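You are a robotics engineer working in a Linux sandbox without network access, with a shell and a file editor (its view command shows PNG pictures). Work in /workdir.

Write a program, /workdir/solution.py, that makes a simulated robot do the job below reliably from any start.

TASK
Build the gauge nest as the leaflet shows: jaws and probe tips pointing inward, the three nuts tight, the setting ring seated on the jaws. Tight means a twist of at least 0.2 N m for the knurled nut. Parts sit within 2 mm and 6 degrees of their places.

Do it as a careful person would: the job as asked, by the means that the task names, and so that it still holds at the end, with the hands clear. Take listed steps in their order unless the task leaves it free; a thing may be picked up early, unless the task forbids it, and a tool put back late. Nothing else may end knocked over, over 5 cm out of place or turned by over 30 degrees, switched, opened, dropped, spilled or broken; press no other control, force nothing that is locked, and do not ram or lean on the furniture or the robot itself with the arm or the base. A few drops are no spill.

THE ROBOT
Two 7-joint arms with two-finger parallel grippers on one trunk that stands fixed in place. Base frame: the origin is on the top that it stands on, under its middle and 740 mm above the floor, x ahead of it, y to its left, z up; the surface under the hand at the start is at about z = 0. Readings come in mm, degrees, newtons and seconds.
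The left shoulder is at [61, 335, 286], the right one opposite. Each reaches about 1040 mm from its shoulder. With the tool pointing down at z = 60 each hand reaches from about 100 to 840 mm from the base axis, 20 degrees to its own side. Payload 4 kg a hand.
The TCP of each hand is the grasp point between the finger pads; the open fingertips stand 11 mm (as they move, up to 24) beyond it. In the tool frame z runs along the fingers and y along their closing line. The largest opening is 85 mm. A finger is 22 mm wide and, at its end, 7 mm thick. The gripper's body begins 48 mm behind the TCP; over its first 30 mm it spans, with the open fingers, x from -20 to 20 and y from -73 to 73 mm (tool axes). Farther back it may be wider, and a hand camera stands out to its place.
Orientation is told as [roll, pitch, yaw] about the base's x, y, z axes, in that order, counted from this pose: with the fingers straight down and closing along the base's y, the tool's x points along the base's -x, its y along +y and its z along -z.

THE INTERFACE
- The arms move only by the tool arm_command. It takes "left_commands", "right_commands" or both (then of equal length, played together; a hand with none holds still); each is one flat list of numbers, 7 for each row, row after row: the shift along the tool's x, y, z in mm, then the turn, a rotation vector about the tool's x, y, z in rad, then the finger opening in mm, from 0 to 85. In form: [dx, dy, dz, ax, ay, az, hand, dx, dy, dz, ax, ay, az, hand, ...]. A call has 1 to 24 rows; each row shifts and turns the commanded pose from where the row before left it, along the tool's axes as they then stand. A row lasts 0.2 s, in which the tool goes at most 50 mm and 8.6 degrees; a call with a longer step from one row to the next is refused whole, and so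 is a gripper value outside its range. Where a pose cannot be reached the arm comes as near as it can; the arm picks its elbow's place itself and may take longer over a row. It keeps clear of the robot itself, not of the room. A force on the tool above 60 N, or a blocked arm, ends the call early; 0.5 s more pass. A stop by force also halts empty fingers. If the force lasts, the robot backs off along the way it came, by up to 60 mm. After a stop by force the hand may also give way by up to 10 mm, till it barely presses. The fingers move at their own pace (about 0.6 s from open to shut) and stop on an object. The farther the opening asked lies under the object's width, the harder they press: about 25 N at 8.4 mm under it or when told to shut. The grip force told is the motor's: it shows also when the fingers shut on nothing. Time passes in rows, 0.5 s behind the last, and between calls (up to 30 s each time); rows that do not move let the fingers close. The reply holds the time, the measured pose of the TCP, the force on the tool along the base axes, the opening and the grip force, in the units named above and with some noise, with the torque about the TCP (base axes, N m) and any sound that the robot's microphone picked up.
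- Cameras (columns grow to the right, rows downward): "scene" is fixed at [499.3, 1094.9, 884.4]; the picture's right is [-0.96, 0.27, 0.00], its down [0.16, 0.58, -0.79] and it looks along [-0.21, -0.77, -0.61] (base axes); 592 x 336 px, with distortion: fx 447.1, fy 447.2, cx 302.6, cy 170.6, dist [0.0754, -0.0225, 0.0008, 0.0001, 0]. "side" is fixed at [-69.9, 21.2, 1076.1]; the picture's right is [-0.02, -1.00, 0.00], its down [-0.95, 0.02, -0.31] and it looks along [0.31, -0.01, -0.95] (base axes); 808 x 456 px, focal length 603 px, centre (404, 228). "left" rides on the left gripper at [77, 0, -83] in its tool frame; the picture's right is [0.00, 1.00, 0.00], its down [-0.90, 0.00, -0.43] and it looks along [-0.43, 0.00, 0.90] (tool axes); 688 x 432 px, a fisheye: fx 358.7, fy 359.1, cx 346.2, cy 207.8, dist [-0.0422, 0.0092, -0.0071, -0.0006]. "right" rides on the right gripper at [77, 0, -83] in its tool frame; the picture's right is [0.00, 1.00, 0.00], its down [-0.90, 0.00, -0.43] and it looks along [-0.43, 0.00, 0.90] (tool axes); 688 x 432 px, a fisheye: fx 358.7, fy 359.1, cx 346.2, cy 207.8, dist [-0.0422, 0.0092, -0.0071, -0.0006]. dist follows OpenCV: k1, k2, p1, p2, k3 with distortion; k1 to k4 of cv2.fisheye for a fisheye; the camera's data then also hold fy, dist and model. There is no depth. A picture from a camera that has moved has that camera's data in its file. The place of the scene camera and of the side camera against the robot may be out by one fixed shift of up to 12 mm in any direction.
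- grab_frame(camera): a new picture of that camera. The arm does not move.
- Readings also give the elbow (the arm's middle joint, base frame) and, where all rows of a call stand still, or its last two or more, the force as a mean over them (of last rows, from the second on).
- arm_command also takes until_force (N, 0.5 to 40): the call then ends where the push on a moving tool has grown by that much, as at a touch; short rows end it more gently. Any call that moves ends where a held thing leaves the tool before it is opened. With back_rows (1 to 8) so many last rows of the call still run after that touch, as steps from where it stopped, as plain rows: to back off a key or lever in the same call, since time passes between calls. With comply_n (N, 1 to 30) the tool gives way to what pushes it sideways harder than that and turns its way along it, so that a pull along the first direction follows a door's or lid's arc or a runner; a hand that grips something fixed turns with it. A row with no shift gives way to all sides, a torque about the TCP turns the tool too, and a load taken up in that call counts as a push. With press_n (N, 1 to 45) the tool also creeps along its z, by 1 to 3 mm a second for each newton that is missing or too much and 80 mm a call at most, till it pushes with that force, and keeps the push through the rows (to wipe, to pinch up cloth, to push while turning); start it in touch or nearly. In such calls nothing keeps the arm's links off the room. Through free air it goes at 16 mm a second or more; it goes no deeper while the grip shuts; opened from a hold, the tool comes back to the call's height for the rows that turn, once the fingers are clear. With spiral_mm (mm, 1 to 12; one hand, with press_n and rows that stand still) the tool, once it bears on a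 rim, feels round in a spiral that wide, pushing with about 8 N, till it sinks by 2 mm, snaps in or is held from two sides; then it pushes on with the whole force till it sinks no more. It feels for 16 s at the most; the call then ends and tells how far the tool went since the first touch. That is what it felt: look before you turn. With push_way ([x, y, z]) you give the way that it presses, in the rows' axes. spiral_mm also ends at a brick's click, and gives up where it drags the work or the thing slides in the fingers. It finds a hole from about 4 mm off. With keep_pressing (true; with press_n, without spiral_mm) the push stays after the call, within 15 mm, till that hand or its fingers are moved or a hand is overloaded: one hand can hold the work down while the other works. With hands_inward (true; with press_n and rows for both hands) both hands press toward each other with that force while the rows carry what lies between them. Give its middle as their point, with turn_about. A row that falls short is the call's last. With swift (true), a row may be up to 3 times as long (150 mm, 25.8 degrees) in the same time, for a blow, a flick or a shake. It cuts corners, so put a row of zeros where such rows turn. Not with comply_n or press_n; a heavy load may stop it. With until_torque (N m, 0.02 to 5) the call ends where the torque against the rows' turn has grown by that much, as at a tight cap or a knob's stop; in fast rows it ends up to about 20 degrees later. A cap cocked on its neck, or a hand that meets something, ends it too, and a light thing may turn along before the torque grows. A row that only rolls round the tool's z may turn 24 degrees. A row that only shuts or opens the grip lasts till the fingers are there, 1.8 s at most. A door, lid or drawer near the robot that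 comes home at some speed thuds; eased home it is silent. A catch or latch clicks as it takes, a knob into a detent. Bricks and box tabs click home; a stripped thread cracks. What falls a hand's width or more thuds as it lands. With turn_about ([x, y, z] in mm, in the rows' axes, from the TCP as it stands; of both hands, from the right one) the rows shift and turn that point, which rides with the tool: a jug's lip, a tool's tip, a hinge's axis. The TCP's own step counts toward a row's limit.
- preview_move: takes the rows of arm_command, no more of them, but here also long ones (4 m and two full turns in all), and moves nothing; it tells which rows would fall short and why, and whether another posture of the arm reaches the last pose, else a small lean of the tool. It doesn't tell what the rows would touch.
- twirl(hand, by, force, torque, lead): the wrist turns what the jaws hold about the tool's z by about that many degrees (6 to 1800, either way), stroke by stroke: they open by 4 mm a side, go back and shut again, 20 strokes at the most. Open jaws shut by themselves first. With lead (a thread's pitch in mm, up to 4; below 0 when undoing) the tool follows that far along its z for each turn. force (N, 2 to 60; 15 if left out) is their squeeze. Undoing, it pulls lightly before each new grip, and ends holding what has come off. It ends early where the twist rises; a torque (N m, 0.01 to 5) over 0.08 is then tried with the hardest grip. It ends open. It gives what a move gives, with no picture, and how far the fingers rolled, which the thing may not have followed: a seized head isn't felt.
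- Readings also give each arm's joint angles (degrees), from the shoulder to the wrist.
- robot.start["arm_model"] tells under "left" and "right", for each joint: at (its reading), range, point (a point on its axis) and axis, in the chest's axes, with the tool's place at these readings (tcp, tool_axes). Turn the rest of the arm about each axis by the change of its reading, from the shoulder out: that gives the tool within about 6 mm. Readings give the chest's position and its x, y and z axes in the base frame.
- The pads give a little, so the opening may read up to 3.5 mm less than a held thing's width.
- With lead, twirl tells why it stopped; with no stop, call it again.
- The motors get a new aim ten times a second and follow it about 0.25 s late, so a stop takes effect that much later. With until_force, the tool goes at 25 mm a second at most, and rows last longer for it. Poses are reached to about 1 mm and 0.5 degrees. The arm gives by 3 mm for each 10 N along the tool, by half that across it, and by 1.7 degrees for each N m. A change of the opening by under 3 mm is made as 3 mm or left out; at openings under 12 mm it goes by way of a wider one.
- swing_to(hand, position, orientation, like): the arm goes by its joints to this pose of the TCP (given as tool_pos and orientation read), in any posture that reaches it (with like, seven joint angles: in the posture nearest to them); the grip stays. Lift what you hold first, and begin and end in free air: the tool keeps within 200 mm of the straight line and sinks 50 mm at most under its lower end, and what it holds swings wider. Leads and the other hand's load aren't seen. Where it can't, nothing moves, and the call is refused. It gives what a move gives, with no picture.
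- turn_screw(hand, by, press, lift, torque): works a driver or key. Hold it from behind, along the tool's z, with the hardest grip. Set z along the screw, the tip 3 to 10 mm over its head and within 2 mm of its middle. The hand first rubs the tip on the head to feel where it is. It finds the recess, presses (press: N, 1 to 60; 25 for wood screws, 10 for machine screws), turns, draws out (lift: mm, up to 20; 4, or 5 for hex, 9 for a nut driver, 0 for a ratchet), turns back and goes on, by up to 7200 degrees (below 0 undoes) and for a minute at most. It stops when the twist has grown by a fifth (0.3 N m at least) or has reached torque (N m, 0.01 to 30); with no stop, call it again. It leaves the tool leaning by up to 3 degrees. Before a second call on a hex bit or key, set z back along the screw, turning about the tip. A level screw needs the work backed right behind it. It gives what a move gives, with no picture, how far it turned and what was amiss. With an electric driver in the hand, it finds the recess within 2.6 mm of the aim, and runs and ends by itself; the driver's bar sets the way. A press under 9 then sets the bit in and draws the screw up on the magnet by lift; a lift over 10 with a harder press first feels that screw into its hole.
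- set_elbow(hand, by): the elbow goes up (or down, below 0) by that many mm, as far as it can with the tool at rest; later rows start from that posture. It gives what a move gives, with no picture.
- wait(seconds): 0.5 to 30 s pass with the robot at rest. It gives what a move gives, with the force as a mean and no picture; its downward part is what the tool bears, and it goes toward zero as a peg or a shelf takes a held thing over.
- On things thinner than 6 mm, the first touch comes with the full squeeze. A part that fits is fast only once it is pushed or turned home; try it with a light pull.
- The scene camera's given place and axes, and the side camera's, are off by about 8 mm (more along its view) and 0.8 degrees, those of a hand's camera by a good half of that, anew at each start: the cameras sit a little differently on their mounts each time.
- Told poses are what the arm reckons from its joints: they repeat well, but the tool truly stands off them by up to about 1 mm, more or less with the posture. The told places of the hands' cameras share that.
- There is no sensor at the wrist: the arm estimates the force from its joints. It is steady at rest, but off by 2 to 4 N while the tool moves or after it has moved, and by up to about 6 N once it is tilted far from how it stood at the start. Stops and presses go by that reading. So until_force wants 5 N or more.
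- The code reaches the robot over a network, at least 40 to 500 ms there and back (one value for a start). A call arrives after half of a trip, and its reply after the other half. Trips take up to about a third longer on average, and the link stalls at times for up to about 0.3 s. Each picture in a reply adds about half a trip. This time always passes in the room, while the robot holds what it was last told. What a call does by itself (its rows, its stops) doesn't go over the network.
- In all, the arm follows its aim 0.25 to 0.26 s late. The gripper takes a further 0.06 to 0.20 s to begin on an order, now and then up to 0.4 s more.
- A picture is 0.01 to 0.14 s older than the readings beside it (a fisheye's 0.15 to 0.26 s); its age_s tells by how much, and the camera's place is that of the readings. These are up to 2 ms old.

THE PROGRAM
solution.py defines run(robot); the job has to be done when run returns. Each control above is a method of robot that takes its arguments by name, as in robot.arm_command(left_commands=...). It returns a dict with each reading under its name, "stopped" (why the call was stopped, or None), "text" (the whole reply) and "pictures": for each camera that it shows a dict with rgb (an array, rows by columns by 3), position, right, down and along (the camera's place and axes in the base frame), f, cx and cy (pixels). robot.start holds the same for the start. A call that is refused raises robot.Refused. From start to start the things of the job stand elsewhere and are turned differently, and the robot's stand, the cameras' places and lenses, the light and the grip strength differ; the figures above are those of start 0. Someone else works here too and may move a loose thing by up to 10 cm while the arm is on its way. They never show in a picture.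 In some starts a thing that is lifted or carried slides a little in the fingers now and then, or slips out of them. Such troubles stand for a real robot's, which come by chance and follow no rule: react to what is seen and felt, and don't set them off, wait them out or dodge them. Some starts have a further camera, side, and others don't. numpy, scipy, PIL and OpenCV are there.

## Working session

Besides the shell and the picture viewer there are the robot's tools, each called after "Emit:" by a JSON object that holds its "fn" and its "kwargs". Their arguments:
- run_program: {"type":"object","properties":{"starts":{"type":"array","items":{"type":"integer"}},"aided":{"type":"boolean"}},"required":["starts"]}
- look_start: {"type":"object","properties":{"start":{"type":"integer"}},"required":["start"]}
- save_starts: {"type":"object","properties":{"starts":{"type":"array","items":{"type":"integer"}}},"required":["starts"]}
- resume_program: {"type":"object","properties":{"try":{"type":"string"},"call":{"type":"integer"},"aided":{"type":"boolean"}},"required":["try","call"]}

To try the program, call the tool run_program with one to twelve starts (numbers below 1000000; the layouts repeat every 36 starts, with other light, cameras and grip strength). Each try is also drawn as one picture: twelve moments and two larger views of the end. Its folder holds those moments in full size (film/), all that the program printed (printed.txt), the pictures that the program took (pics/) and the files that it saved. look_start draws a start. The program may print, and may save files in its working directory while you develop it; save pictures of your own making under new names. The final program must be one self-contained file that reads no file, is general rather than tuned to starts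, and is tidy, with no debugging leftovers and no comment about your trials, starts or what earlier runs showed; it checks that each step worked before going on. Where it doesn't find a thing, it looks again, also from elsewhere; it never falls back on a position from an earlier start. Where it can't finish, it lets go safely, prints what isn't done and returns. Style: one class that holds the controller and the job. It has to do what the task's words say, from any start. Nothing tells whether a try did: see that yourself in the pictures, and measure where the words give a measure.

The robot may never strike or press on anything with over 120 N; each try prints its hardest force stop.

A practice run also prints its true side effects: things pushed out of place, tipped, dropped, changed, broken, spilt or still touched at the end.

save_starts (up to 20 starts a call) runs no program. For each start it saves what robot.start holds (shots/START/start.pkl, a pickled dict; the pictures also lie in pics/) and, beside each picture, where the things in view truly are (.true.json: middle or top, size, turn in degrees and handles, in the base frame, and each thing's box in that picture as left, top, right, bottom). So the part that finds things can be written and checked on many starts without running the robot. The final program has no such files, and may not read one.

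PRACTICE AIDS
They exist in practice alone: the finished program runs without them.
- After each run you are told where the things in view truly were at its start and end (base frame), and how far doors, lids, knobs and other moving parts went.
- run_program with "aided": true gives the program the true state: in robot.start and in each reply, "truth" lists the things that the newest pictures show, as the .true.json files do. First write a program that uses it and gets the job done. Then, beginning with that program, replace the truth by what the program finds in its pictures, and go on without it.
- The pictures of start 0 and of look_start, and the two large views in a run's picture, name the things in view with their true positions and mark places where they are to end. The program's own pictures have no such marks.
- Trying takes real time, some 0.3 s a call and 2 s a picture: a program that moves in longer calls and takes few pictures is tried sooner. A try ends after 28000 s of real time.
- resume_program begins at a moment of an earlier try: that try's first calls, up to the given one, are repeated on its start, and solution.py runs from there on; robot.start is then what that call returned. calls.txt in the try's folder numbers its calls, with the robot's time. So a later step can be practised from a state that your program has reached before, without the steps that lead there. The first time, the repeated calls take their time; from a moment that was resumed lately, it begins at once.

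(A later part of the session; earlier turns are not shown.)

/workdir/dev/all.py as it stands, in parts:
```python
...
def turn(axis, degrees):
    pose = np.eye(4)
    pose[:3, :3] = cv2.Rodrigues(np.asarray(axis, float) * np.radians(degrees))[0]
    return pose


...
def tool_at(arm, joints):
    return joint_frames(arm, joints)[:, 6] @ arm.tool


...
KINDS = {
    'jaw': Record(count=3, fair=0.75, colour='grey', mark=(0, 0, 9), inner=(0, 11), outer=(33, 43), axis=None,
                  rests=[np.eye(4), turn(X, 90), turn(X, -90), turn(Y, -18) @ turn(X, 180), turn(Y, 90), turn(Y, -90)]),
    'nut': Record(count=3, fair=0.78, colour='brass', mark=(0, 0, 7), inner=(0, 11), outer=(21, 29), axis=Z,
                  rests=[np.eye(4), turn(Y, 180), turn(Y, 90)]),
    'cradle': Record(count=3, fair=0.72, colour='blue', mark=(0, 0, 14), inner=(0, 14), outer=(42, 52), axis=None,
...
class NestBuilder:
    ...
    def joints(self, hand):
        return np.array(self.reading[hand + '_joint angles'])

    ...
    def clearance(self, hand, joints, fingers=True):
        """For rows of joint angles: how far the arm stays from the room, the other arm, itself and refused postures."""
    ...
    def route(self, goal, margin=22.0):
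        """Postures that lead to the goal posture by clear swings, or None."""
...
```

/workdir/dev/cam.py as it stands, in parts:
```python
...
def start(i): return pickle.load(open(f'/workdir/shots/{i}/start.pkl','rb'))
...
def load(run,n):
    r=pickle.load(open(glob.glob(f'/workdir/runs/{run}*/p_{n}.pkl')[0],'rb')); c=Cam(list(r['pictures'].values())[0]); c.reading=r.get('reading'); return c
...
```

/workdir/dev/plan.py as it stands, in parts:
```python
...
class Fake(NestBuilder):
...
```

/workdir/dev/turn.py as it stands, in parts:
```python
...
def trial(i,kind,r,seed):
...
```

```bash
cd /workdir && cat src/a_head.py src/d_arm.py src/e_room.py; cat dev/turn.py dev/turn.sh dev/h3.py dev/lg.sh dev/env.py
```

```text
"""Builds the gauge nest: jaws, nuts, cradles, probes and the setting ring, in the leaflet's order.

Lengths are in mm and poses are 4 x 4 matrices, in the base frame unless a name says otherwise.
The hand cameras are calibrated on the nest plate; parts are found by colour and located by
fitting edge models; arm postures are planned against a model of the bench.
"""
import heapq
import itertools
from types import SimpleNamespace as Record

import cv2
import numpy as np
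from scipy.spatial import ConvexHull
from scipy.spatial.transform import Rotation

HANDS = ('left', 'right')
X, Y, Z = np.eye(3)


# ---------------------------------------------------------------- poses

def shift(x=0.0, y=0.0, z=0.0):
    pose = np.eye(4)
    pose[:3, 3] = x, y, z
    return pose


def turn(axis, degrees):
    pose = np.eye(4)
    pose[:3, :3] = cv2.Rodrigues(np.asarray(axis, float) * np.radians(degrees))[0]
    return pose


def nudge(six):
    """The pose of a shift (mm) and a rotation vector (degrees)."""
    return shift(*six[:3]) @ turn(six[3:], 1.0)


def inverse(pose):
    out = np.eye(4)
    out[:3, :3] = pose[:3, :3].T
    out[:3, 3] = -pose[:3, :3].T @ pose[:3, 3]
    return out


def carry(pose, points):
    return np.asarray(points, float) @ pose[:3, :3].T + pose[:3, 3]


def rotation_between(a, b):
    """Rotation vector (degrees, in a's axes) that takes pose a to pose b."""
    return np.degrees(Rotation.from_matrix(a[:3, :3].T @ b[:3, :3]).as_rotvec())


def angle_between(a, b):
    return float(np.linalg.norm(rotation_between(a, b)))


def distance(a, b):
    return float(np.linalg.norm(a[:3, 3] - b[:3, 3]))


def heading(pose):
    return float(np.degrees(np.arctan2(pose[1, 0], pose[0, 0])))


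def unit(v):
    return v / np.maximum(np.linalg.norm(v, axis=-1, keepdims=True), 1e-9)


def ramp(values, zero, one):
    return np.clip((values - zero) / (one - zero), 0, 1)


DOWN = turn(Y, 180)          # the tool pointing straight down, at orientation [0, 0, 0]


# ---------------------------------------------------------------- arms

def joint_frames(arm, joints):
    """For rows of joint angles: the motion of each link from the model's own posture (n x 7 x 4 x 4)."""
    angles = np.radians(np.atleast_2d(joints) - arm.at)
    spins = Rotation.from_rotvec((angles[..., None] * arm.axes).reshape(-1, 3)).as_matrix().reshape(-1, 7, 3, 3)
    frames = np.zeros((len(angles), 7, 4, 4))
    frames[..., :3, :3], frames[..., 3, 3] = spins, 1
    frames[..., :3, 3] = arm.points - (spins @ arm.points[..., None])[..., 0]
    for k in range(1, 7):
        frames[:, k] = frames[:, k - 1] @ frames[:, k]
    return frames


def joint_places(arm, frames):
    return (frames[..., :3, :3] @ arm.points[..., None])[..., 0] + frames[..., :3, 3]


def make_arm(model, chest, tool):
    """The arm's joints, told at the posture where all angles are zero and it stands straight up."""
    told = Record(at=np.array(model['at']), axes=unit(np.array(model['axis'])), tool=tool,
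                  points=np.array(model['point']) + chest)
    frames = joint_frames(told, np.zeros(7))[0]
    points = joint_places(told, frames)
    axes = (frames[:, :3, :3] @ told.axes[..., None])[..., 0]
    arm = Record(at=np.zeros(7), axes=axes, points=points, tool=frames[6] @ tool, limits=np.array(model['range']),
                 signs=np.sign(axes[np.arange(7), [2, 1, 2, 1, 2, 1, 2]]),
                 shoulder=np.array([*points[0, :2], points[1, 2]]),
                 upper=points[3, 2] - points[1, 2], fore=points[5, 2] - points[3, 2])
    arm.wrist = carry(inverse(arm.tool), points[5])
    return arm


def tool_at(arm, joints):
    return joint_frames(arm, joints)[:, 6] @ arm.tool


def settle(arm, joints, goals, rounds=4):
    """The postures next to these that put the tool at the goals, and whether they do."""
    for _ in range(rounds):
        frames = joint_frames(arm, joints)
        tools = frames[:, 6] @ arm.tool
        twist = Rotation.from_matrix(goals[..., :3, :3] @ tools[:, :3, :3].transpose(0, 2, 1)).as_rotvec()
        error = np.hstack([goals[..., :3, 3] - tools[:, :3, 3], 200 * twist])
        axes = (frames[..., :3, :3] @ arm.axes[..., None])[..., 0]
        jacobian = np.concatenate([np.cross(axes, tools[:, None, :3, 3] - joint_places(arm, frames)), 200 * axes], 2)
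        gram = jacobian.transpose(0, 2, 1) @ jacobian + 25 * np.eye(6)
        joints = joints + np.degrees(jacobian @ np.linalg.solve(gram, error[..., None]))[..., 0]
    return joints, np.linalg.norm(error, axis=1) < 1.0


def joint_room(arm, joints):
    """Degrees left to the nearest joint limit; the elbow's count fourfold, as the reach hangs on them."""
    return (np.minimum(joints - arm.limits[:, 0], arm.limits[:, 1] - joints) * [1, 1, 1, 4, 1, 1, 1]).min(-1)


def postures(arm, tool, swivels=(0, -15, 15, -30, 30, -50, 50, -72, 72)):
    """Elbow-up postures that reach a tool pose, and how far each swivels the elbow from straight up."""
    line = carry(tool, arm.wrist) - arm.shoulder
    span = np.linalg.norm(line)
    bend = np.degrees(np.arccos(np.clip((span ** 2 - arm.upper ** 2 - arm.fore ** 2) / (2 * arm.upper * arm.fore), -1, 1)))
    if not 14 < bend < arm.limits[3, 1]:
        return np.zeros((0, 7)), np.zeros(0)
    ahead, along = line / span, (arm.upper ** 2 - arm.fore ** 2 + span ** 2) / (2 * span)
    up, found = unit(Z - ahead * ahead[2]), []
    for swivel in swivels:
        upper = along * ahead + np.sqrt(arm.upper ** 2 - along ** 2) * (turn(ahead, swivel)[:3, :3] @ up)
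        sign = 1 if upper[:2] @ line[:2] > 0 else -1
        pan = np.degrees(np.arctan2(sign * upper[1], sign * upper[0]))
        lean = sign * np.degrees(np.arccos(upper[2] / arm.upper))
        frame = turn(Z, pan) @ turn(Y, lean)
        fore = frame[:3, :3].T @ (line - upper)
        roll = np.degrees(np.arctan2(fore[1], fore[0]))
        rest = ((frame @ turn(Z, roll) @ turn(Y, bend))[:3, :3].T @ tool[:3, :3]) @ arm.tool[:3, :3].T
        for side in (1, -1):
            wrist = np.degrees([np.arctan2(side * rest[1, 2], side * rest[0, 2]), side * np.arccos(np.clip(rest[2, 2], -1, 1)),
                                np.arctan2(side * rest[2, 1], -side * rest[2, 0])])
            if abs(wrist[0]) < 125 and pan * np.sign(arm.shoulder[1]) > -135:
                found.append([*(np.array([pan, lean, roll, bend, *wrist]) * arm.signs), swivel])
    found = np.array(found)
    joints, reached = settle(arm, found[:, :7], tool)
    good = reached & (joint_room(arm, joints) > 3)
    return joints[good], found[good, 7]


def aloofness(arm, joints):
    """How far the wrist and the elbow keep back from the front and out to the arm's own side."""
    places = joint_places(arm, joint_frames(arm, joints)) - arm.shoulder
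    return (places[:, 5] + places[:, 3]) @ np.array([-0.7, np.sign(arm.shoulder[1]), 0])


# Balls (x, y, z, radius) that cover the hand with its camera and the wrist, in tool axes.
HAND_BALLS = np.array([(0, 0, -88, 42), (0, 0, -125, 46), (0, 0, -165, 48), (0, 0, -205, 48), (0, 0, -245, 50),
                       (0, 0, -280, 52), (86, 0, -98, 30), (55, 0, -120, 24), (55, -26, -162, 28),
                       (55, 26, -162, 28), (0, -38, -66, 27), (0, 38, -66, 27)], float)


def body_balls(arm, joints, opening, load=0):
    """Centres (n x m x 3) and radii of balls that cover the arm, and how many of the first belong to the hand.

    With no opening the fingers are left out; load is the radius of a part between them.
    """
    hand = HAND_BALLS
    if opening is not None:
        half, tip = opening / 2, tip_reach(opening)
        fingers = [(0, side * y, z, r) for side in (-1, 1)
                   for y, z, r in ((half + 4, tip - 10, 13), (half + 8, tip - 28, 14), (half + 15, tip - 50, 23))]
        hand = np.vstack([hand, fingers, (0, 0, tip - 10, load)])
    frames = joint_frames(arm, joints)
    places, tools = joint_places(arm, frames), frames[:, 6] @ arm.tool
    shares = np.linspace(0, 1, 8)[:, None]
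    centres = [hand[:, :3] @ tools[:, :3, :3].transpose(0, 2, 1) + tools[:, None, :3, 3],
               places[:, None, 5] + shares[:-1] * (places[:, None, 3] - places[:, None, 5]),
               places[:, None, 3] + shares[:-1] * (places[:, None, 1] - places[:, None, 3])]
    radii = [hand[:, 3], [58, 52, 48, 48, 48, 50, 56], [70, 60, 54, 54, 54, 54, 60]]
    return np.concatenate(centres, 1), np.concatenate(radii), len(hand)


def off_segment(points, a, b):
    a, line = np.asarray(a, float), np.asarray(b, float) - a
    share = np.clip(((points - a) * line).sum(-1) / (line * line).sum(-1), 0, 1)
    return np.linalg.norm(points - a - share[..., None] * line, axis=-1)


def off_solid(points, solid):
    """A lower bound of the distance from a convex solid; below zero inside it."""
    return (points @ solid[:, :3].T + solid[:, 3]).max(-1)


TRUNK_BAR = solid_of(box_corners((-120, 78), (-29, 29), (85, 120)), 0)
TRUNK_FOOT = solid_of(np.vstack([circle((0, 0, z), Z, 52, np.arange(12) / 12)[0] for z in (-5, 90)]), 0)


def off_trunk(points):
    mast = off_segment(points, (-10, 0, 110), (-175, 0, 890)) - 22
    head = off_segment(points, (-172, -60, 896), (-172, 60, 896)) - 60
    return np.minimum.reduce([mast, head, off_solid(points, TRUNK_BAR), off_solid(points, TRUNK_FOOT)])


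# ---------------------------------------------------------------- the bench, as a map of heights

CELL, MAP_CORNER, MAP_SIZE = 2.0, np.array([-120.0, -1400.0]), (480, 1200)
SPREADS = np.array([0, 1, 2, 3, 4, 5, 6, 8, 10, 12, 14, 17, 20, 23, 26, 30, 34, 38, 43, 50])
MAP_POINTS = np.dstack([np.indices(MAP_SIZE).transpose(1, 2, 0) * CELL + MAP_CORNER, np.zeros(MAP_SIZE)])


def cells_of(points):
    cells = np.clip(np.round((points[..., :2] - MAP_CORNER) / CELL).astype(int), 0, np.array(MAP_SIZE) - 1)
    return cells[..., 0], cells[..., 1]


def fill(chart, corners, value):
    outline = cv2.convexHull(np.round(16 * (corners[:, 1::-1] - MAP_CORNER[::-1]) / CELL).astype(np.int32))
    cv2.fillConvexPoly(chart, outline, value, shift=4)


def heights_of(things):
    """The map of heights for pairs of a shape and its pose."""
    heights = np.zeros(MAP_SIZE, np.int16)
    solids = [carry(pose, corners) for shape, pose in things for corners in shape.corners]
    for corners in sorted(solids, key=lambda corners: corners[:, 2].max()):
        fill(heights, corners, int(np.ceil(corners[:, 2].max())))
    return heights


def square(side):
    return np.ones((int(side / CELL) | 1,) * 2, np.uint8)


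def bench_extent(bare, shoulders):
    """The least and greatest x and y to which the bench is known to reach; walls may stand right behind."""
    solid = cv2.morphologyEx(bare.astype(np.uint8), cv2.MORPH_OPEN, square(30))
    known = np.vstack([MAP_POINTS[solid > 0], shoulders - 110, shoulders + 110, (640, 0, 0)])
    return known[:, :2].min(0), known[:, :2].max(0)


def unknown_heights(clear, extent):
    """Safe heights for all that is not known to be clear: small things are low, large ones lean back."""
    x, y, taken = MAP_POINTS[..., 0], MAP_POINTS[..., 1], (~clear).astype(np.uint8)
    taken = cv2.morphologyEx(taken, cv2.MORPH_OPEN, square(8))
    low = np.minimum(24 + 1.5 * CELL * cv2.distanceTransform(taken, cv2.DIST_L2, 3), 75)
    large = cv2.dilate(cv2.morphologyEx(taken, cv2.MORPH_OPEN, square(130)), square(30)) & taken
    foot = np.maximum.accumulate(np.where(large, 130, np.maximum(x, 130)), axis=0)
    heights = taken * np.where(large & (x > 130), np.minimum(8 + 2.1 * (x - foot), 280), low)
    return np.where((y < extent[0][1]) | (y > extent[1][1]) | (x > extent[1][0]), 2000, heights).astype(np.int16)


def relief_of(heights):
    """For each cell, the greatest height within each of the SPREADS."""
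    kernels = [cv2.getStructuringElement(kind, (3, 3)) for kind in (cv2.MORPH_CROSS, cv2.MORPH_RECT)]
    layers = []
    for spread in range(SPREADS[-1] + 1):
        if spread in SPREADS:
            layers.append(heights)
        heights = cv2.dilate(heights, kernels[spread % 2])
    return cv2.merge(layers)


def off_relief(relief, points):
    """Distance of points from all that stands on the bench, and from the bench itself."""
    aside = np.r_[0, SPREADS[:relief.shape[-1]] + 0.5] * CELL
    above = np.maximum(points[..., 2:] - relief[cells_of(points)], 0)
    return np.minimum(np.hypot(aside[:-1], above).min(-1), aside[-1])


ARGS=__import__('sys').argv[1:]; __name__='x'; exec(open('/workdir/dev/plan.py').read())
import copy
def trial(i,kind,r,seed):
    rng=np.random.default_rng(seed); f=Fake(i); order=list(KINDS)
    for k in order[:order.index(kind)+1]:
        for n,p in enumerate([p for p in f.parts if p.kind==k]):
            if k!=kind or n: p.seat=n; p.pose=f.plate@seats_of(k)[n]; p.tight=k=='nut'
    p=f.loose(kind)[0]; f.reviewed=True; R=f.relief_without(p); home=p.pose[:3,3].copy()
    while True:
        xy=home+rng.random()*(f.plate[:3,3]-home)+rng.normal(0,40,3); xy[2]=0
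        P=shift(*xy)@turn(Z,rng.random()*360)@grounded(kind,KINDS[kind].rests[r]); H=R[cells_of(corners_of(kind,P))][:,1]; Hm=R[cells_of(xy)][5]
        if H.max()==H.min()==Hm and Hm in(0,12) and off_trunk(xy+[0,0,30])>70 and min(np.hypot(*(xy-s)[:2]) for s in f.shoulders)>130: break
    p.pose=shift(z=Hm)@P; f.update_relief(); t=time.process_time(); ok=False
    try:
        for _ in range(6):
            f.next_step()
            if not f.free_seats(kind): ok=True; break
    except Setback as e: f.ev.append(f'<{e}>')
    return ok,f'{i} {kind} r{r} {xy[:2].round()} z{Hm} {time.process_time()-t:.0f}s '+' '.join(f.ev).replace('mv ','')
if ARGS:
    part,of,n=map(int,ARGS[:3]); jobs=[(k,r,s) for k in KINDS for r in range(len(KINDS[k].rests)) for s in range(n) if len(ARGS)<4 or k in ARGS[3:]]
    for j,(k,r,s) in list(enumerate(jobs))[part::of]:
        ok,txt=trial((7*j+3)%36,k,r,j); print('OK ' if ok else 'BAD',j,txt[:170],flush=True)
export OMP_NUM_THREADS=1 OPENBLAS_NUM_THREADS=1; cd /workdir
(python3 dev/turn.py 0 2 "$@" > /tmp/a.txt 2>&1 & python3 dev/turn.py 1 2 "$@" > /tmp/b.txt 2>&1; wait); cat /tmp/a.txt /tmp/b.txt | sort -k2n > /tmp/turn.txt; grep -c ^OK /tmp/turn.txt
import zlib, traceback, os
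class Counted:
    def __init__(s,robot,n=0): s.r=robot; s.n=n; s.start=robot.start; s.Refused=robot.Refused
    def __getattr__(s,k):
        f=getattr(s.r,k)
        def call(**a): s.n+=1; return f(**a)
        return call
def six(A,B):
    D=inverse(A)@B; return np.r_[D[:3,3],rotation_between(A,B)].round(1)
MODE=open('/workdir/dev/mode.txt').read().split()
class Test(NestBuilder):
    nv=0; tag=''; rec=None; gf=0
    def note(s,*a): log(f'[{s.robot.n} {s.reading["time"]:.0f}s]',*a)
    def state(s):
        h=s.hand; r=s.reading
        return f'F {np.round(r[h+"_contact_force"],0)} Mz {r[h+"_wrist_torque"][2]} w {s.width(h)} err {(s.tool(h)-s.aim[h])[:3,3].round(1)} {(r["stopped"] or "")[:50]}'
    def save(s):
        d={k:v for k,v in vars(s).items() if k not in('robot','reading','views','relief','phantoms')}
        d['bare']=np.any([s.bare,*map(shade_of,s.parts)],0)
        strip=lambda p:Record(**{**vars(p),'views':[]})
        d['parts']=[strip(p) for p in s.parts]; d['held']=s.held and Record(**{**vars(s.held),'part':strip(s.held.part)})
        d['last']={k:v for k,v in s.reading.items() if k.startswith(('left','right','time'))}
        os.makedirs('st',exist_ok=True); open(f'st/{s.robot.n}.pz','wb').write(zlib.compress(pickle.dumps(d),1))
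    def next_step(s):
        s.save()
        try: return super().next_step()
        except Setback as e: s.note('SETBACK',e); raise
    def look(s):
        v=super().look(); v.n=s.robot.n; os.makedirs('vw',exist_ok=True)
        pickle.dump(dict(jpg=cv2.imencode('.png',v.rgb)[1],hand=v.hand,tool=v.tool,pose=v.pose,focal=v.focal,centre=v.centre,dist=v.dist,screens=v.screens,tint=s.tint[v.hand],plate=s.plate),open(f'vw/{v.n}.pkl','wb'))
        return v
    def call(s,c,**a):
        try: return super().call(c,**a)
        finally:
            r=s.reading; more=[(k,v) for k,v in r.items() if not k.startswith(('left_','right_','chest')) and k not in('text','pictures','truth','stopped','time') and 'allow a turn' not in k and not k.startswith('stopped')]
            if more or (r['stopped'] and 'until_force' not in a): s.note('   TEXT',(r['stopped'] or '')[:70],more)
    def inspect(s,point,reach,unlike=(),aside=0.0):
        v=super().inspect(point,reach,unlike,aside); s.note('inspect',s.hand,point.round(),reach,'->',v.tool[:3,3].round() if v else None); return v
    def calibrate(s):
        m=s.mount[s.hand]; ok=super().calibrate(); s.note('calibrate',s.hand,ok,six(m,s.mount[s.hand]),s.plate[:3,3],round(heading(s.plate),2)); return ok
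    def get_bearings(s):
        super().get_bearings(); s.note('STOCK',' '.join(f'{p.kind[0]}({p.pose[0,3]:.0f},{p.pose[1,3]:.0f}){p.score:.2f}' for p in sorted(s.parts,key=lambda p:p.kind)),bench_extent(s.bare,s.shoulders))
    def park(s,h):
        n=s.robot.n; super().park(h)
        if s.robot.n>n: s.note('park',h,s.aim[h][:3,3].round(),s.joints(h))
    def refine(s,p,v):
        P=p.pose; super().refine(p,v); s.note(' refine',p.kind,six(P,p.pose),round(p.score,2),*([] if p.pose[2,2]>.999 and p.pose[2,3]<7.5 else [p.pose[2].round(2)]))
    def pick(s,p):
        g=p.grasp; s.note('PICK',p.hand,p.part.kind,p.part.pose[:3,3].round(),'tilt %.0f w %d cost %.0f'%(np.degrees(np.arccos(min(-(g.pose@g.hold)[2,2],1))),g.width,p.cost),'seat %d'%p.seating.seat if hasattr(p,'seating') else 'MOVE')
        super().pick(p); s.note(' lifted',s.state())
    def measure_hold(s,v):
        H=s.held.hold
        try: super().measure_hold(v)
        finally: s.note(' hold',six(inverse(H),inverse(s.held.hold)),'sup %.2f'%edge_support(v,SHAPES[s.held.kind],v.tool@inverse(s.held.hold)))
    def sight_plate(s,v):
        P=super().sight_plate(v); s.note(' plate',six(s.plate,P),'sup %.2f'%edge_support(s.screened(v),PLATE,P)); return P
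    def send(s,steps,openings=None,**o):
        r=super().send(steps,openings,**o)
        if s.rec is not None: s.rec.append(round(100*s.reading[s.hand+'_wrist_torque'][2])); s.gf=max(s.gf,s.reading[s.hand+'_gripper_force'])
        if 'turn_about' in o and (r or s.robot.n%8==0): s.note('  run',s.state(),s.joints(s.hand).round())
        if 'spiral_mm' in o: s.note('  spiral',s.tool(s.hand)[:3,3],s.state()[:40])
        if 'until_torque' in o: s.note('  stroke',s.state(),s.joints(s.hand).round())
        if 'until_force' in o and r: s.note('  touch',s.tool(s.hand)[:3,3],'w',s.width(s.hand))
        return r
    def lower(s,g):
        ok=super().lower(g); s.note(' lower',ok,six(g,s.tool(s.hand))); return ok
    def run_down(s,*a):
        if 'fast' not in MODE: super().run_down(*a)
    def nip_up(s,*a):
        if 'fast' in MODE: return True
        s.rec=[]; ok=super().nip_up(*a); R=np.array(s.rec[:len(s.rec)//17*17]).reshape(-1,17); s.note(' nip',ok,s.gf,len(R),*([(R[:,6:16].mean(0)-R[:,:5].mean()).round().astype(int),(R[:,6:16].mean(1)-R[:,:5].mean(1)).round().astype(int)] if len(R) else [])); s.rec=None; return ok
    def seat_score(s,p,V):
        if 'fast' in MODE and p.kind=='nut' and p.tight: p.pose=shift(z=NUT_START)@p.pose; return 1
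        sc=super().seat_score(p,V); s.note(' sits',p.kind,sc and round(sc,2)); return sc
    def release(s,pose,seat=None):
        s.note(' release',pose[:3,3].round(),seat); return super().release(pose,seat)
def restore(robot,path,cls=Test):
    b=cls.__new__(cls); vars(b).update(pickle.loads(zlib.decompress(open(path,'rb').read())))
    b.robot,b.reading,b.views,b.phantoms=Counted(robot,int(path.split('/')[-1][:-3])),{**b.last,'stopped':None},[],[]
    b.redraw_map=b.update_relief
    b.update_relief(); return b
def run(robot):
    RESUME=open('/workdir/dev/resume.txt').read().strip()
    b=restore(robot,RESUME) if RESUME else Test(Counted(robot))
    try: b.build()
    except Exception: log(traceback.format_exc()); print(traceback.format_exc()[-600:])
    b.note('END',b.not_done(),'cpu',time.process_time())
#!/bin/bash
# usage: lg.sh run_dir [extra grep -v pattern]
grep -v -e ' inspect ' -e '^ *File' -e '^  *~' -e '^    [a-z]' -e 'TEXT None \[("[a-z]* joints allow' -e 'TEXT.*the force on the tool changed' ${2:+-e "$2"} /workdir/runs/$1/log.txt | sed 's/stopped in row \([0-9]*\) ([a-z]* hand): /stop@\1 /; s/\(\.\) /  /g; s/  */ /g; s/\[ /[/g; s/ \]/]/g; s/; the commanded.*//; s/ F \[.*stop@.*//; s/-0 /0 /g' | cut -c1-${W:-150}
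import sys,glob,pickle,json,time,os
_src=''.join(open(f).read() for f in sorted(glob.glob('/workdir/src/*.py'))); open('/workdir/dev/all.py','w').write(_src); exec(compile(_src,'/workdir/dev/all.py','exec'))
exec(open('/workdir/dev/base.py').read())
sys.path.insert(0,'/workdir/dev')
from mont import mont
from cam import start,truth
LAY=json.load(open('/workdir/dev/layouts.json'))
def tool_of(r,h):
    T=shift(*r[h+'_tool_pos']); T[:3,:3]=Rotation.from_euler('xyz',r[h+'_orientation'],degrees=True).as_matrix(); return T@DOWN
def bgr(v): return np.ascontiguousarray(v.rgb[...,::-1])
def load_survey(path):
    D=pickle.load(open(glob.glob(f'/workdir/runs/{path}/survey.pkl')[0],'rb')); V=[]
    for d in D['views']:
        v=make_view(dict(rgb=d['rgb'],right=X,down=Y,along=Z,position=(0,0,0),f=d['focal'][0],fy=d['focal'][1],cx=d['centre'][0],cy=d['centre'][1],dist=d['dist'],model='fisheye'))
        v.hand,v.tool,v.screens=d['hand'],d['tool'],d['screens']; v.pose=v.tool@D['mount'][v.hand]
        v.colours,v.free=colours_of(v,D['tint'][v.hand]),open_pixels(v); V.append(v)
    D['views']=V; return Record(**D)
def true_parts(i): return [Record(kind=NAMES[t['name']],pose=true_pose(t),seat=None) for t in LAY[str(i%36)]['things'] if t['name'] in NAMES]
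def draw(v,shape,pose,size=110,px=220,label=''):
    e=seen_edges(v,shape,pose); c=np.round(project(v,pose[:3,3])) if not len(e.px) else np.round((e.px.min(0)+e.px.max(0))/2); s=px/size
    M=np.array([[s,0,-(c[0]-size/2)*s],[0,s,-(c[1]-size/2)*s]])
    im=cv2.warpAffine(bgr(v),M,(px,px),flags=cv2.INTER_CUBIC)
    for p in e.px@M[:,:2].T+M[:,2]: cv2.circle(im,(int(p[0]*16),int(p[1]*16)),10,(0,0,255),-1,cv2.LINE_AA,4)
    cv2.putText(im,label,(2,12),0,.42,(0,255,255)); return im
def load_view(run,n):
    d=pickle.load(open(f'/workdir/runs/{run}/vw/{n}.pkl','rb'))
    v=make_view(dict(rgb=cv2.imdecode(d['jpg'],1),right=X,down=Y,along=Z,position=(0,0,0),f=d['focal'][0],fy=d['focal'][1],cx=d['centre'][0],cy=d['centre'][1],dist=d['dist'],model='fisheye'))
    v.hand,v.tool,v.screens,v.pose,v.plate=d['hand'],d['tool'],d['screens'],d['pose'],d['plate']
    v.colours,v.free=colours_of(v,d['tint']),open_pixels(v); return v
def offline(path):
    """A saved state of a run, with moves that only change the readings."""
    g=dict(globals()); g['__name__']='x'; src=open('/workdir/dev/plan.py').read(); exec(src[src.index('class Fake'):src.index('def why')],g)
    class Off(g['Fake']):
        update_relief=NestBuilder.update_relief
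    import zlib
    b=Off.__new__(Off); vars(b).update(pickle.loads(zlib.decompress(open('/workdir/runs/'+path,'rb').read())))
    b.reading,b.views,b.phantoms,b.ev,b.dq={**b.last,'stopped':None},[],[],[],0
    for p in b.parts: p.views=[]
    b.refused={h:[] for h in HANDS}; b.robot=Record(Refused=KeyError)
    b.update_relief(); return b
def show_map(b,out='v/a.png',x=(-100,760),y=None,scale=1.0):
    y=y or (b.plate[1,3]-740,b.plate[1,3]+460); H=b.relief[...,0].astype(float)
    im=cv2.applyColorMap(np.clip(255*np.sqrt(H/280),0,255).astype(np.uint8),cv2.COLORMAP_JET); im[H==0]=(40,40,40); im[H>1000]=255
    (i0,i1),(j0,j1)=cells_of(np.array([(x[0],y[0]),(x[1],y[1])],float)); im=im[i0:i1,j0:j1][::-1,::-1]
    im=cv2.resize(im,None,fx=scale,fy=scale,interpolation=cv2.INTER_NEAREST); out and cv2.imwrite(out,im); return im
```

```bash
cd /workdir && cat src/f_find.py dev/plan.py; grep BAD /tmp/turn.txt
```

```text
# ---------------------------------------------------------------- colours

def chroma_of(view):
    """For each pixel: how green and how blue it is, whatever its brightness."""
    light = np.log(cv2.GaussianBlur(view.image, (0, 0), 0.8) + 4)
    return light @ np.array([[-0.7, 1.0, -0.3], [-1.0, 0.0, 1.0]], np.float32).T


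def bench_tint(view):
    """The bench's chroma in this camera: that of the greenest large surface in a wide view."""
    chroma = chroma_of(view)[(view.image.mean(2) > 25) & ~view.clipped]
    counts, greens, blues = np.histogram2d(*chroma.T, bins=120, range=((-0.3, 0.3), (-0.8, 0.8)))
    counts = cv2.GaussianBlur(counts, (0, 0), 1.5)
    peaks = np.argwhere((counts == cv2.dilate(counts, np.ones((7, 7)))) & (counts > 0.08 * counts.max()))
    green, blue = peaks[peaks[:, 0].argmax()]
    return np.array([greens[green:green + 2].mean(), blues[blue:blue + 2].mean()], np.float32)


def colours_of(view, tint):
    """For each pixel, from 0 to 1: how much it looks like the bench and like each of the parts' colours."""
    green, blue = cv2.split(chroma_of(view) - tint)
    bench = ramp(green, -0.055, -0.03) * ramp(green, 0.09, 0.06) * ramp(np.abs(blue), 0.16, 0.1)
    return {'bench': bench * ramp(view.image.mean(2), 8, 16) * ~view.clipped,
            'brass': ramp(blue, -0.35, -0.7) * ramp(green, -0.6, -0.4) * ramp(green, 0.3, 0.15),
            'blue': ramp(blue, 0.25, 0.6),
            'green': ramp(green, 0.08, 0.2) * ramp(blue, 0.15, 0.0),
            'grey': ramp(green, -0.03, -0.055) * ramp(np.abs(blue + 0.04), 0.3, 0.2)}


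def open_pixels(view):
    """Which pixels the gripper and the robot's own body leave free."""
    height, width = view.clipped.shape
    px = np.dstack(np.meshgrid(np.arange(1.5, width, 4), np.arange(1.5, height, 4)))
    points = on_level(view, px, 0.0).reshape(-1, 3)
    free = in_picture(view, px, 1) & ~hidden(points, view.pose[:3, 3], view.screens).reshape(px.shape[:2])
    return cv2.resize(free.astype(np.float32), (width, height), interpolation=cv2.INTER_LINEAR)


def seen_on_map(view):
    """Which cells of the map the view shows well, and which it shows to be bare bench."""
    px, rays = project(view, MAP_POINTS), view.pose[:3, 3] - MAP_POINTS
    ranges = np.linalg.norm(rays, axis=-1)
    shown = in_picture(view, px) & (sample(view.free, px) > 0.9) & (rays[..., 2] > 0.55 * ranges)
    bench = cv2.morphologyEx(view.colours['bench'], cv2.MORPH_OPEN, np.ones((5, 5)))
    return shown & (ranges < 580) & (rays[..., 2] > 0.68 * ranges), shown & (sample(bench, px) > 0.5)


def round_kernel(inner, outer, cell):
    reach = int(outer / cell)
    radius = cell * np.hypot(*np.mgrid[-reach:reach + 1, -reach:reach + 1])
    inside = (radius >= inner) & (radius <= outer)
    return (inside / inside.sum()).astype(np.float32)


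def find_plate(views, seen, bare):
    """The place of the large disc with bare bench around it whose rim a view bears out, or None."""
    disc = cv2.filter2D((seen & ~bare).astype(np.float32), -1, round_kernel(0, PLATE_RADIUS - 6, CELL))
    rim = cv2.filter2D(bare.astype(np.float32), -1, round_kernel(PLATE_RADIUS + 4, PLATE_RADIUS + 30, CELL))
    for middle in MAP_POINTS[(disc + rim == cv2.dilate(disc + rim, square(100))) & (disc > 0.8) & (rim > 0.5)]:
        for view in views:
            x, support = fit_edges(lambda x: [(view, PLATE_RIM, shift(*middle + x))], (10, 10, 10), (20, 12, 8, 5, 3, 2))
            if support > 0.6 and seen_edges(view, PLATE_RIM, shift(*middle + x)).share > 0.6:
                return shift(*(middle + x)[:2])
    return None


# ---------------------------------------------------------------- finding parts

# For each kind: its colour, the place on it that this colour marks, the radii between which the colour
# shows and those between which it does not, its axis if it is round, and the ways it can lie.
KINDS = {
    'jaw': Record(count=3, fair=0.75, colour='grey', mark=(0, 0, 9), inner=(0, 11), outer=(33, 43), axis=None,
                  rests=[np.eye(4), turn(X, 90), turn(X, -90), turn(Y, -18) @ turn(X, 180), turn(Y, 90), turn(Y, -90)]),
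    'nut': Record(count=3, fair=0.78, colour='brass', mark=(0, 0, 7), inner=(0, 11), outer=(21, 29), axis=Z,
                  rests=[np.eye(4), turn(Y, 180), turn(Y, 90)]),
    'cradle': Record(count=3, fair=0.72, colour='blue', mark=(0, 0, 14), inner=(0, 14), outer=(42, 52), axis=None,
                     rests=[np.eye(4), turn(X, 90), turn(X, 180), turn(Y, 90)]),
    'probe': Record(count=3, fair=0.42, colour='green', mark=(-31, 0, 0), inner=(0, 4), outer=(11, 16), axis=X,
                    rests=[np.eye(4)]),
    'ring': Record(count=1, fair=0.55, colour='grey', mark=(0, 0, 13), inner=(31, 41), outer=(54, 64), axis=Z,
                   rests=[np.eye(4)])}


SURE, DOUBTFUL = 0.8, 0.6          # scores


def new_part(kind, pose, score=1.0, views=()):
    """A part: where it is, how well and in which views it was seen, its seat, and the grasps that were tried on it."""
    return Record(kind=kind, pose=pose, score=score, views=list(views), seat=None, tight=False, misses=[])


def corners_of(kind, pose):
    return carry(pose, np.vstack(SHAPES[kind].corners))


def lowest(kind, pose):
    return corners_of(kind, pose)[:, 2].min()


def grounded(kind, rest):
    return shift(z=-lowest(kind, rest)) @ rest


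def middle_of(kind, pose):
    corners = np.vstack(SHAPES[kind].corners)
    return carry(pose, (corners.min(0) + corners.max(0)) / 2)


def off_plate(plate, points):
    """Distance from the plate's rim; below zero on the plate."""
    return np.linalg.norm(points[..., :2] - plate[:2, 3], axis=-1) - PLATE_RADIUS


def levelled(kind, pose):
    """The same place of a round part that lies on its side, told with its y level."""
    axis = KINDS[kind].axis
    if axis is None or abs(pose[2, :3] @ axis) > 0.8:
        return pose
    return min((pose @ turn(axis, roll) for roll in range(360)), key=lambda p: 9 * abs(p[2, 1]) - p[2, 2])


def shade_of(part):
    """The cells that a part covers, or hides in its last view."""
    corners, shade = corners_of(part.kind, part.pose), np.zeros(MAP_SIZE, np.uint8)
    if part.views:
        eye = part.views[-1].pose[:3, 3]
        corners = np.vstack([corners, eye + (corners - eye) * eye[2] / (eye[2] - corners[:, 2:])])
    fill(shade, corners, 1)
    return cv2.dilate(shade, square(14)) > 0


def marks_in(view, kind, plate, region):
    """Pixels where a patch of this kind's colour and size stands out, the clearest first."""
    near = np.abs(MAP_POINTS[..., :2] - view.pose[:2, 3]).max(-1) < 1.3 * view.pose[2, 3]
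    window = np.ix_(near.any(1), near.any(0))
    points, traits = MAP_POINTS[window], KINDS[kind]
    px = project(view, points)
    shown = in_picture(view, px) * sample(view.free, px)
    colour = sample(view.colours[traits.colour], px)
    if traits.colour == 'grey':
        light = np.clip(40 * np.log(sample(view.image, px).mean(-1) + 4), 0, 255).astype(np.uint8)
        unlike = ramp(np.abs(light - cv2.medianBlur(light, 35).astype(np.float32)), 4, 14)
        colour *= np.where(off_plate(plate, on_level(view, px, PLATE_TOP)) < 2, unlike, 1)

    def mean_between(radii):
        kernel = round_kernel(*radii, CELL)
        return cv2.filter2D(colour * shown, -1, kernel) / np.maximum(cv2.filter2D(shown, -1, kernel), 0.6)
    contrast = cv2.GaussianBlur(mean_between(traits.inner) - mean_between(traits.outer), (0, 0), 1.0)
    peaks = (contrast == cv2.dilate(contrast, square(30))) & (contrast > 0.3) & (shown > 0.9) & region[window]
    return px[peaks][np.argsort(-contrast[peaks])]


def edge_maps(view):
    """For eight directions: how near each pixel lies to an image edge across that direction."""
    if not hasattr(view, 'edges'):
        gx, gy = (cv2.Sobel(view.image, -1, *order, scale=0.125) for order in ((1, 0), (0, 1)))
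        gain = 80 / (12 + cv2.blur(view.image.mean(2), (5, 5)))
        slopes = [gain * np.linalg.norm(gx * float(np.cos(a)) + gy * float(np.sin(a)), axis=2)
                  for a in np.arange(8) * np.pi / 8]
        slack = np.ones((max(int(2.2 * view.focal[0] / view.pose[2, 3]) | 1, 1),) * 2)
        view.edges = np.array([cv2.blur(cv2.dilate(ramp(slopes[k] - 0.7 * slopes[k - 4], 1.5, 9), slack), (3, 3))
                               for k in range(8)], np.float16)
    return view.edges


def inner_points(shape):
    return np.vstack([c.mean(0) + 0.6 * (c[::max(len(c) // 8, 1)] - c.mean(0)) for c in shape.corners])


def guesses_at(view, kind, px, level, rest):
    """Poses of a part that rests in this way at this level with its mark near this pixel, each with a rough score."""
    shape, traits, maps, found = SHAPES[kind], KINDS[kind], edge_maps(view), []
    limit = np.array(maps.shape[:0:-1]) - 1
    scale = view.focal[0] / np.linalg.norm(on_level(view, px, level) - view.pose[:3, 3])
    steps = np.unique(np.round(np.linspace(-1, 1, 21) * scale * (4 if kind == 'probe' else 13)).astype(int))
    slides, inner = np.array(list(itertools.product(steps, steps))), inner_points(shape)
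    upright = traits.axis is not None and abs(carry(rest, traits.axis)[2]) > 0.9
    for yaw in [0] if upright else range(0, 360, 6 if kind == 'probe' else 10):
        pose = shift(z=level) @ turn(Z, yaw) @ grounded(kind, rest)
        mark = carry(pose, traits.mark)
        edges = seen_edges(view, shape, shift(*on_level(view, px, mark[2]) - mark) @ pose)
        if edges.share < 0.5:
            continue
        bins = np.round(np.arctan2(*edges.normals.T[::-1]) * 8 / np.pi).astype(int) % 8
        at = np.clip(np.round(edges.px).astype(int)[:, None] + slides, 0, limit)
        scores = maps[bins[:, None], at[..., 1], at[..., 0]].mean(0, np.float32)
        body = project(view, carry(pose, inner) + on_level(view, px, mark[2]) - mark)
        scores *= 1 - sample(view.colours['bench'], body[:, None] + slides).mean(0)
        found.append((scores.max(), shift(*on_level(view, px + slides[scores.argmax()], mark[2]) - mark) @ pose))
    return sorted(found, key=lambda guess: -guess[0])


def silhouette(view, shape, pose):
    mask = np.zeros(view.clipped.shape, np.uint8)
    for corners in shape.corners:
        px = np.clip(project(view, carry(pose, corners)), -2000, 2000)
        cv2.fillConvexPoly(mask, cv2.convexHull(np.round(16 * px).astype(np.int32)), 1, shift=4)
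    return mask


def outline_score(view, kind, pose, plate):
    """How well a part's colour fills its silhouette, with the bench or the plate around it."""
    body = silhouette(view, SHAPES[kind], pose)
    band = np.ones((2 * max(round(2.5 * view.focal[0] / distance(view.pose, pose)), 2) + 1,) * 2)
    near = cv2.dilate(body, band)
    around = (cv2.dilate(near, band) > near) & (view.free > 0.5)
    inside = (cv2.erode(body, np.ones((3, 3))) > 0) & (view.free > 0.5)
    if not inside.any() or not around.any():
        return 0.0
    colour = 1 - view.colours['bench'] if kind == 'probe' else view.colours[KINDS[kind].colour]
    ground = np.maximum(view.colours['bench'], silhouette(view, PLATE_RIM, plate))
    return float(ramp(np.maximum(colour, view.clipped)[inside].mean(), 0.4, 0.85) * ramp(ground[around].mean(), 0.2, 0.5))


def fit_part(views, kind, pose, plate, flat=True, reaches=(4, 3, 2, 2)):
    """Refines a part's pose, on its level or in all ways; gives it with a score, which is 1 for a fair match."""
    middle, shape = middle_of(kind, pose), SHAPES[kind]

    def placed(x):
        six = [x[0], x[1], 0, 0, 0, x[2]] if flat else x
        return shift(*middle) @ nudge(six) @ shift(*-middle) @ pose
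    spread = (4, 4, 8) if flat else (4, 4, 4, 10, 10, 10)
    x, support = fit_edges(lambda x: [(view, shape, placed(x)) for view in views], spread, reaches)
    if kind == 'nut' and pose[2, 2] < -0.7:          # only its boss tells an upturned nut from an upright one
        support *= 1.35 if max(edge_support(view, NUT_BOSS, placed(x)) for view in views) > 0.18 else 0.6
    outline = np.mean([outline_score(view, kind, placed(x), plate) for view in views])
    shown = max(seen_edges(view, shape, placed(x)).share for view in views)
    return placed(x), float(support * outline * ramp(shown, 0.3, 0.9)) / KINDS[kind].fair


def fit_propped(views, kind, pose, plate):
    """The best pose and score for a part that may lean on something or lie on top of it."""
    middle = middle_of(kind, pose)
    ray = views[-1].pose[:3, 3] - middle
    starts = [shift(*middle + rise * ray / ray[2]) @ turn(axis, 1) @ shift(*-middle) @ pose
              for rise in (0, 7, 15, 25) for axis in (0 * X, 18 * X, -18 * X, 18 * Y, -18 * Y)]
    fits = [fit_part(views, kind, start, plate, False, (7, 5, 3, 2, 2)) for start in starts]
    pose, score = max(fits, key=lambda fit: fit[1] * (lowest(kind, fit[0]) > -3))
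    return levelled(kind, shift(z=max(-lowest(kind, pose), 0)) @ pose), score


def fit_resting(view, kind, px, plate, rests):
    """The best pose and score for a part that rests on the bench or the plate with its mark near this pixel."""
    off = off_plate(plate, on_level(view, px, PLATE_TOP))
    levels = [0.0] * int(off > -15) + [PLATE_TOP] * int(off < 15)
    fits = [fit_part([view], kind, pose, plate) for level in levels for rest in rests
            for score, pose in guesses_at(view, kind, px, level, rest)[:3]
            if score > 0.25 and outline_score(view, kind, pose, plate) > 0]
    return max(fits, key=lambda fit: fit[1], default=(None, 0.0))


def parts_in(view, kind, plate, region, fallen=False):
    """What looks like parts of this kind in a region of the map."""
    rests = KINDS[kind].rests[:None if fallen else 1]
    fits = [fit_resting(view, kind, px, plate, rests) for px in marks_in(view, kind, plate, region)[:10]]
    return [new_part(kind, pose, score, [view]) for pose, score in fits if score > 0]


def lie_alike(kind, a, b):
    """Whether two poses put a part in the same place with the same side up."""
    axis = KINDS[kind].axis
    tilt = np.linalg.norm(a[2, :3] - b[2, :3]) if axis is None else np.linalg.norm((a - b)[:3, :3] @ axis)
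    return tilt < 0.14 and np.linalg.norm(middle_of(kind, a) - middle_of(kind, b)) < 3.5
exec(open('/workdir/dev/env.py').read())
import builtins
def log(*a): pass
class Fake(NestBuilder):
    def __init__(s,i,jitter=0):
        s.L=LAY[str(i)]; st=start(i); super().__init__(Record(start=st)); s.reading=dict(st); s.ev=[]; s.dq=0
        s.plate=shift(*s.L['plate']); s.calibrated=set(HANDS); s.parts=[new_part(p.kind,p.pose) for p in true_parts(i)]
        for p in s.parts:
            if off_plate(s.plate,p.pose[:3,3])<-5: p.pose=shift(z=12)@p.pose
        s.update_relief()
        for h in HANDS:
            s.hand=h; s.lift(max(330-s.aim[h][2,3],0))
        s.park('left'); s.hand='right'; s.parked['right']=s.parking('right')[0]
    def chart(s,v): pass
    def update_relief(s):
        s.fixtures=np.maximum(dev_heights(s.L),heights_of([(PLATE,s.plate)])); s.relief=s.relief_without(None)
    def put(s,q,T):
        h=s.hand; s.reading[h+'_joint angles']=list(q); s.reading[h+'_tool_pos']=list(T[:3,3]); s.reading[h+'_orientation']=list(Rotation.from_matrix((T@DOWN)[:3,:3]).as_euler('xyz',degrees=True)); s.aim[h]=T
    def swing(s,q,T=None):
        if T is None: T=tool_at(s.arms[s.hand],q)[0]
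        s.dq+=np.abs(q-s.joints(s.hand)).max(); s.put(q,T)
    def move(s,goal,**o):
        q,ok=settle(s.arms[s.hand],s.joints(s.hand)[None],goal,12)
        if not ok[0] or joint_room(s.arms[s.hand],q)[0]<0: s.ev.append('!short')
        s.put(q[0],goal)
    def grip(s,o): s.opening[s.hand]=min(o,85); s.reading[s.hand+'_grip_width']=o+SQUEEZE
    def look(s): return Record(screens=[],tool=np.eye(4),pose=s.aim[s.hand]@s.mount[s.hand])
    def inspect(s,*a): return None
    def refine(s,p,v): pass
    def measure_hold(s,v): pass
    def sight_plate(s,v): return s.plate
    def lower(s,g): s.move(g); return True
    def sits(s,p,v): return True
    def run_down(s,*a): pass
    def nip_up(s,*a): return True
    def pick(s,p):
        g=p.grasp; t=np.degrees(np.arccos(min(-(g.pose@g.hold)[2,2],1)))
        s.ev.append(p.part.kind[0].upper() if 0 else (p.hand[0].upper() if p.hand=='left' else '')+p.part.kind[0]+('' if hasattr(p,'seating') else '[mv t%d w%d c%d u%d]'%(t,g.width,p.cost,turns_from_upright(g.rest)))+('(%d)'%p.cost if hasattr(p,'seating') and p.cost>200 else ''))
        super().pick(p)
def why(f,kind):
    o=''
    for p in f.loose(kind):
        R=f.relief_without(p); G=moving_grasps(kind,p.pose,R); F=fitting_grasps(kind,p.pose,R)
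        o+=f' yaw {heading(p.pose):.0f} fit {len(F)} mv {len(G)}'
        for h in HANDS:
            ik=[postures(f.arms[h],g.pose@g.hold)[0] for g in G]
            best=max([f.clearance(h,q,False).max() for q in ik if len(q)],default=-99)
            o+=f' | {h[0]}: ik {sum(len(q)>0 for q in ik)} gap {best:.0f} pick {sum(bool(f.pick_plan(h,p,g)) for g in G)} seat {bool(f.seat_plan(h,kind,FITS[kind].holds[0].hold,f.free_seats(kind)))}'
    return o
if __name__=='__main__':
    for i in map(int,sys.argv[1:]):
        t=time.process_time(); f=Fake(i); out=[]
        try:
            bad=0
            while True:
                assert len(f.ev)<45
                try:
                    if not f.next_step(): break
                except Setback as e:
                    bad+=1; f.ev.append('<'+str(e)[:14]+'>')
                    if bad>2: raise
            f.stand_clear(); f.ev.append('OK')
        except (Setback,AssertionError) as e: f.ev.append(f'<{e}>'+str([p.pose[:2,3].round() for p in f.loose(str(e).split(' ')[-1])])); f.ev=f.ev[-1:]+[str(f.L['plate']),why(f,str(e).split(' ')[-1])]
        print(i,'%.0fs dq%d'%(time.process_time()-t,f.dq),' '.join(f.ev).replace('<The gauge nest is built.>','OK')[:420],flush=True)
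BAD 9 30 jaw r1 [295. 240.] z12 3s j[t26 w49 c386 u1] j[t26 w49 c88 u0] <no clear way for the right arm>
BAD 21 6 jaw r2 [400. 130.] z12 2s j[t27 w49 c126 u0] <no clear way for the right arm>
BAD 25 34 jaw r3 [464. 303.] z0 0s <no way to grasp a jaw>
BAD 26 5 jaw r3 [225. 344.] z0 2s j[t26 w22 c359 u1] j[t26 w22 c76 u0] <no clear way for the right arm>
BAD 29 26 jaw r3 [358. 356.] z0 4s Lj[t26 w22 c372 u1] Lj[t26 w22 c74 u0] <no clear way for the left arm>
BAD 39 24 jaw r4 [183.  79.] z12 1s j[t26 w22 c95 u0] <no clear way for the right arm>
BAD 57 6 nut r1 [ 134. -141.] z0 4s n[t26 w26 c410 u1] <no clear way for the right arm>
BAD 58 13 nut r1 [ 429. -269.] z0 7s p[t0 w14 c56 u0] n[t26 w26 c395 u1] <no clear way for the right arm>
BAD 67 4 nut r2 [ 387. -757.] z0 0s <no way to grasp a nut>
BAD 91 28 cradle r2 [ 410. -260.] z0 5s c[t27 w46 c381 u1] c[t26 w46 c104 u0] <no clear way for the right arm>
BAD 94 13 cradle r2 [420. -57.] z0 6s p[t0 w14 c56 u0] c[t26 w24 c360 u1] <no clear way for the right arm>
BAD 100 19 cradle r3 [ 205. -193.] z12 5s c[t36 w24 c418 u1] c[t26 w24 c90 u0] <no clear way for the right arm>
```

```bash
cd /workdir && cat > dev/q.py <<'E'
import sys; A=sys.argv[1:]; sys.argv=sys.argv[:1]
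exec(open('/workdir/dev/turn.py').read())
jobs=[(k,r,s) for k in KINDS for r in range(len(KINDS[k].rests)) for s in range(8)]
old=Fake.travel
def travel(s,q,goal=None):
    if s.route(q) is None:
        a=s.joints(s.hand); arm=s.arms[s.hand]
        print('  from',a.round(),s.aim[s.hand][:3,3].round(),'gap',s.clearance(s.hand,a).round(),'held',bool(s.held)); print('  to  ',q.round(),tool_at(arm,q)[0,:3,3].round(),'gap',s.clearance(s.hand,q).round())
    old(s,q,goal)
Fake.travel=travel
for j in map(int,A):
    k,r,_=jobs[j]; print(j,trial((7*j+3)%36,k,r,j))
E
OMP_NUM_THREADS=1 python3 dev/q.py 9 21 26 29 39 57 58 91 94 100; python3 - <<'E'
import pickle
s=pickle.load(open('/workdir/shots/0/start.pkl','rb')); print(s['arm_model']['right']['range'])
E
```

```text
  from [  77.   41.    3.   97.  -28.   18. -141.] [180. 283.  96.] gap [24.] held True
  to   [ 130.   73.   16.   51.   36.   94. -130.] [-35. 220.  91.] gap [23.]
9 (False, '30 jaw r1 [295. 240.] z12 3s j[t26 w49 c386 u1] j[t26 w49 c88 u0] <no clear way for the right arm>')
  from [ 38.  48.  -0.  76. -30.  64. -65.] [412. 119. 114.] gap [31.] held True
  to   [ 133.   64.   33.   88.   31.   63. -132.] [119. 160.  91.] gap [24.]
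21 (False, '6 jaw r2 [400. 130.] z12 2s j[t27 w49 c126 u0] <no clear way for the right arm>')
  from [ 68.  46.  -0.  83. -28.  65. -53.] [122. 180. 104.] gap [31.] held True
  to   [ 127.   81.   51.   46.   -1.  105. -123.] [ 52. 165.  93.] gap [13.]
26 (False, '5 jaw r3 [225. 344.] z0 3s j[t26 w22 c359 u1] j[t26 w22 c76 u0] <no clear way for the right arm>')
  from [ 75.  36.   0. 105.  34.  52.  51.] [301. -31. 104.] gap [31.] held True
  to   [ 132.   62.   34.   95.   34.   58. -134.] [ 150. -140.   93.] gap [15.]
29 (False, '26 jaw r3 [358. 356.] z0 6s Lj[t26 w22 c372 u1] Lj[t26 w22 c74 u0] <no clear way for the left arm>')
  from [75. 48. -0. 72.  3. 87.  5.] [186.  98. 130.] gap [31.] held True
  to   [ 132.   65.   17.   75.   37.   82. -139.] [ 16. 160.  93.] gap [18.]
39 (False, '24 jaw r4 [183.  79.] z12 2s j[t26 w22 c95 u0] <no clear way for the right arm>')
  from [ 65.  29.  -0. 124.  -2.  54.  -2.] [ 136. -136.   99.] gap [31.] held True
  to   [ 132.   64.   34.   89.   32.   62. -132.] [125. 160.  93.] gap [21.]
57 (False, '6 nut r1 [ 134. -141.] z0 6s n[t26 w26 c410 u1] <no clear way for the right arm>')
  from [-13.  32.  -0. 116. -37.  46. -44.] [ 429. -274.   99.] gap [31.] held True
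  to   [ 134.   63.   34.   93.   32.   61. -134.] [125. 140.  93.] gap [29.]
58 (False, '13 nut r1 [ 429. -269.] z0 9s p[t0 w14 c56 u0] n[t26 w26 c395 u1] <no clear way for the right arm>')
  from [  6.  36.  -0. 106. -31.  54. -44.] [ 431. -159.  102.] gap [31.] held True
  to   [ 135.   63.   34.   92.   32.   61. -133.] [120. 140.  92.] gap [31.]
91 (False, '28 cradle r2 [ 410. -260.] z0 8s c[t27 w46 c381 u1] c[t26 w46 c104 u0] <no clear way for the right arm>')
  from [ 61.  26.  15. 126.  54.  14.  87.] [412. -58. 114.] gap [31.] held True
  to   [ 134.   62.   34.   93.   33.   60. -133.] [131. 140. 101.] gap [26.]
94 (False, '13 cradle r2 [420. -57.] z0 10s p[t0 w14 c56 u0] c[t26 w24 c360 u1] <no clear way for the right arm>')
  from [ 80.  23.   0. 128.  51.  35.  56.] [256. -20. 123.] gap [27.] held True
  to   [ 132.   62.   34.   95.   34.   58. -134.] [150. 140.  94.] gap [15.]
100 (False, '19 cradle r3 [ 205. -193.] z12 7s c[t36 w24 c418 u1] c[t26 w24 c90 u0] <no clear way for the right arm>')
[[-175.0, 175.0], [-126.0, 126.0], [-175.0, 175.0], [2.0, 145.0], [-175.0, 175.0], [-117.0, 117.0], [-175.0, 175.0]]
```

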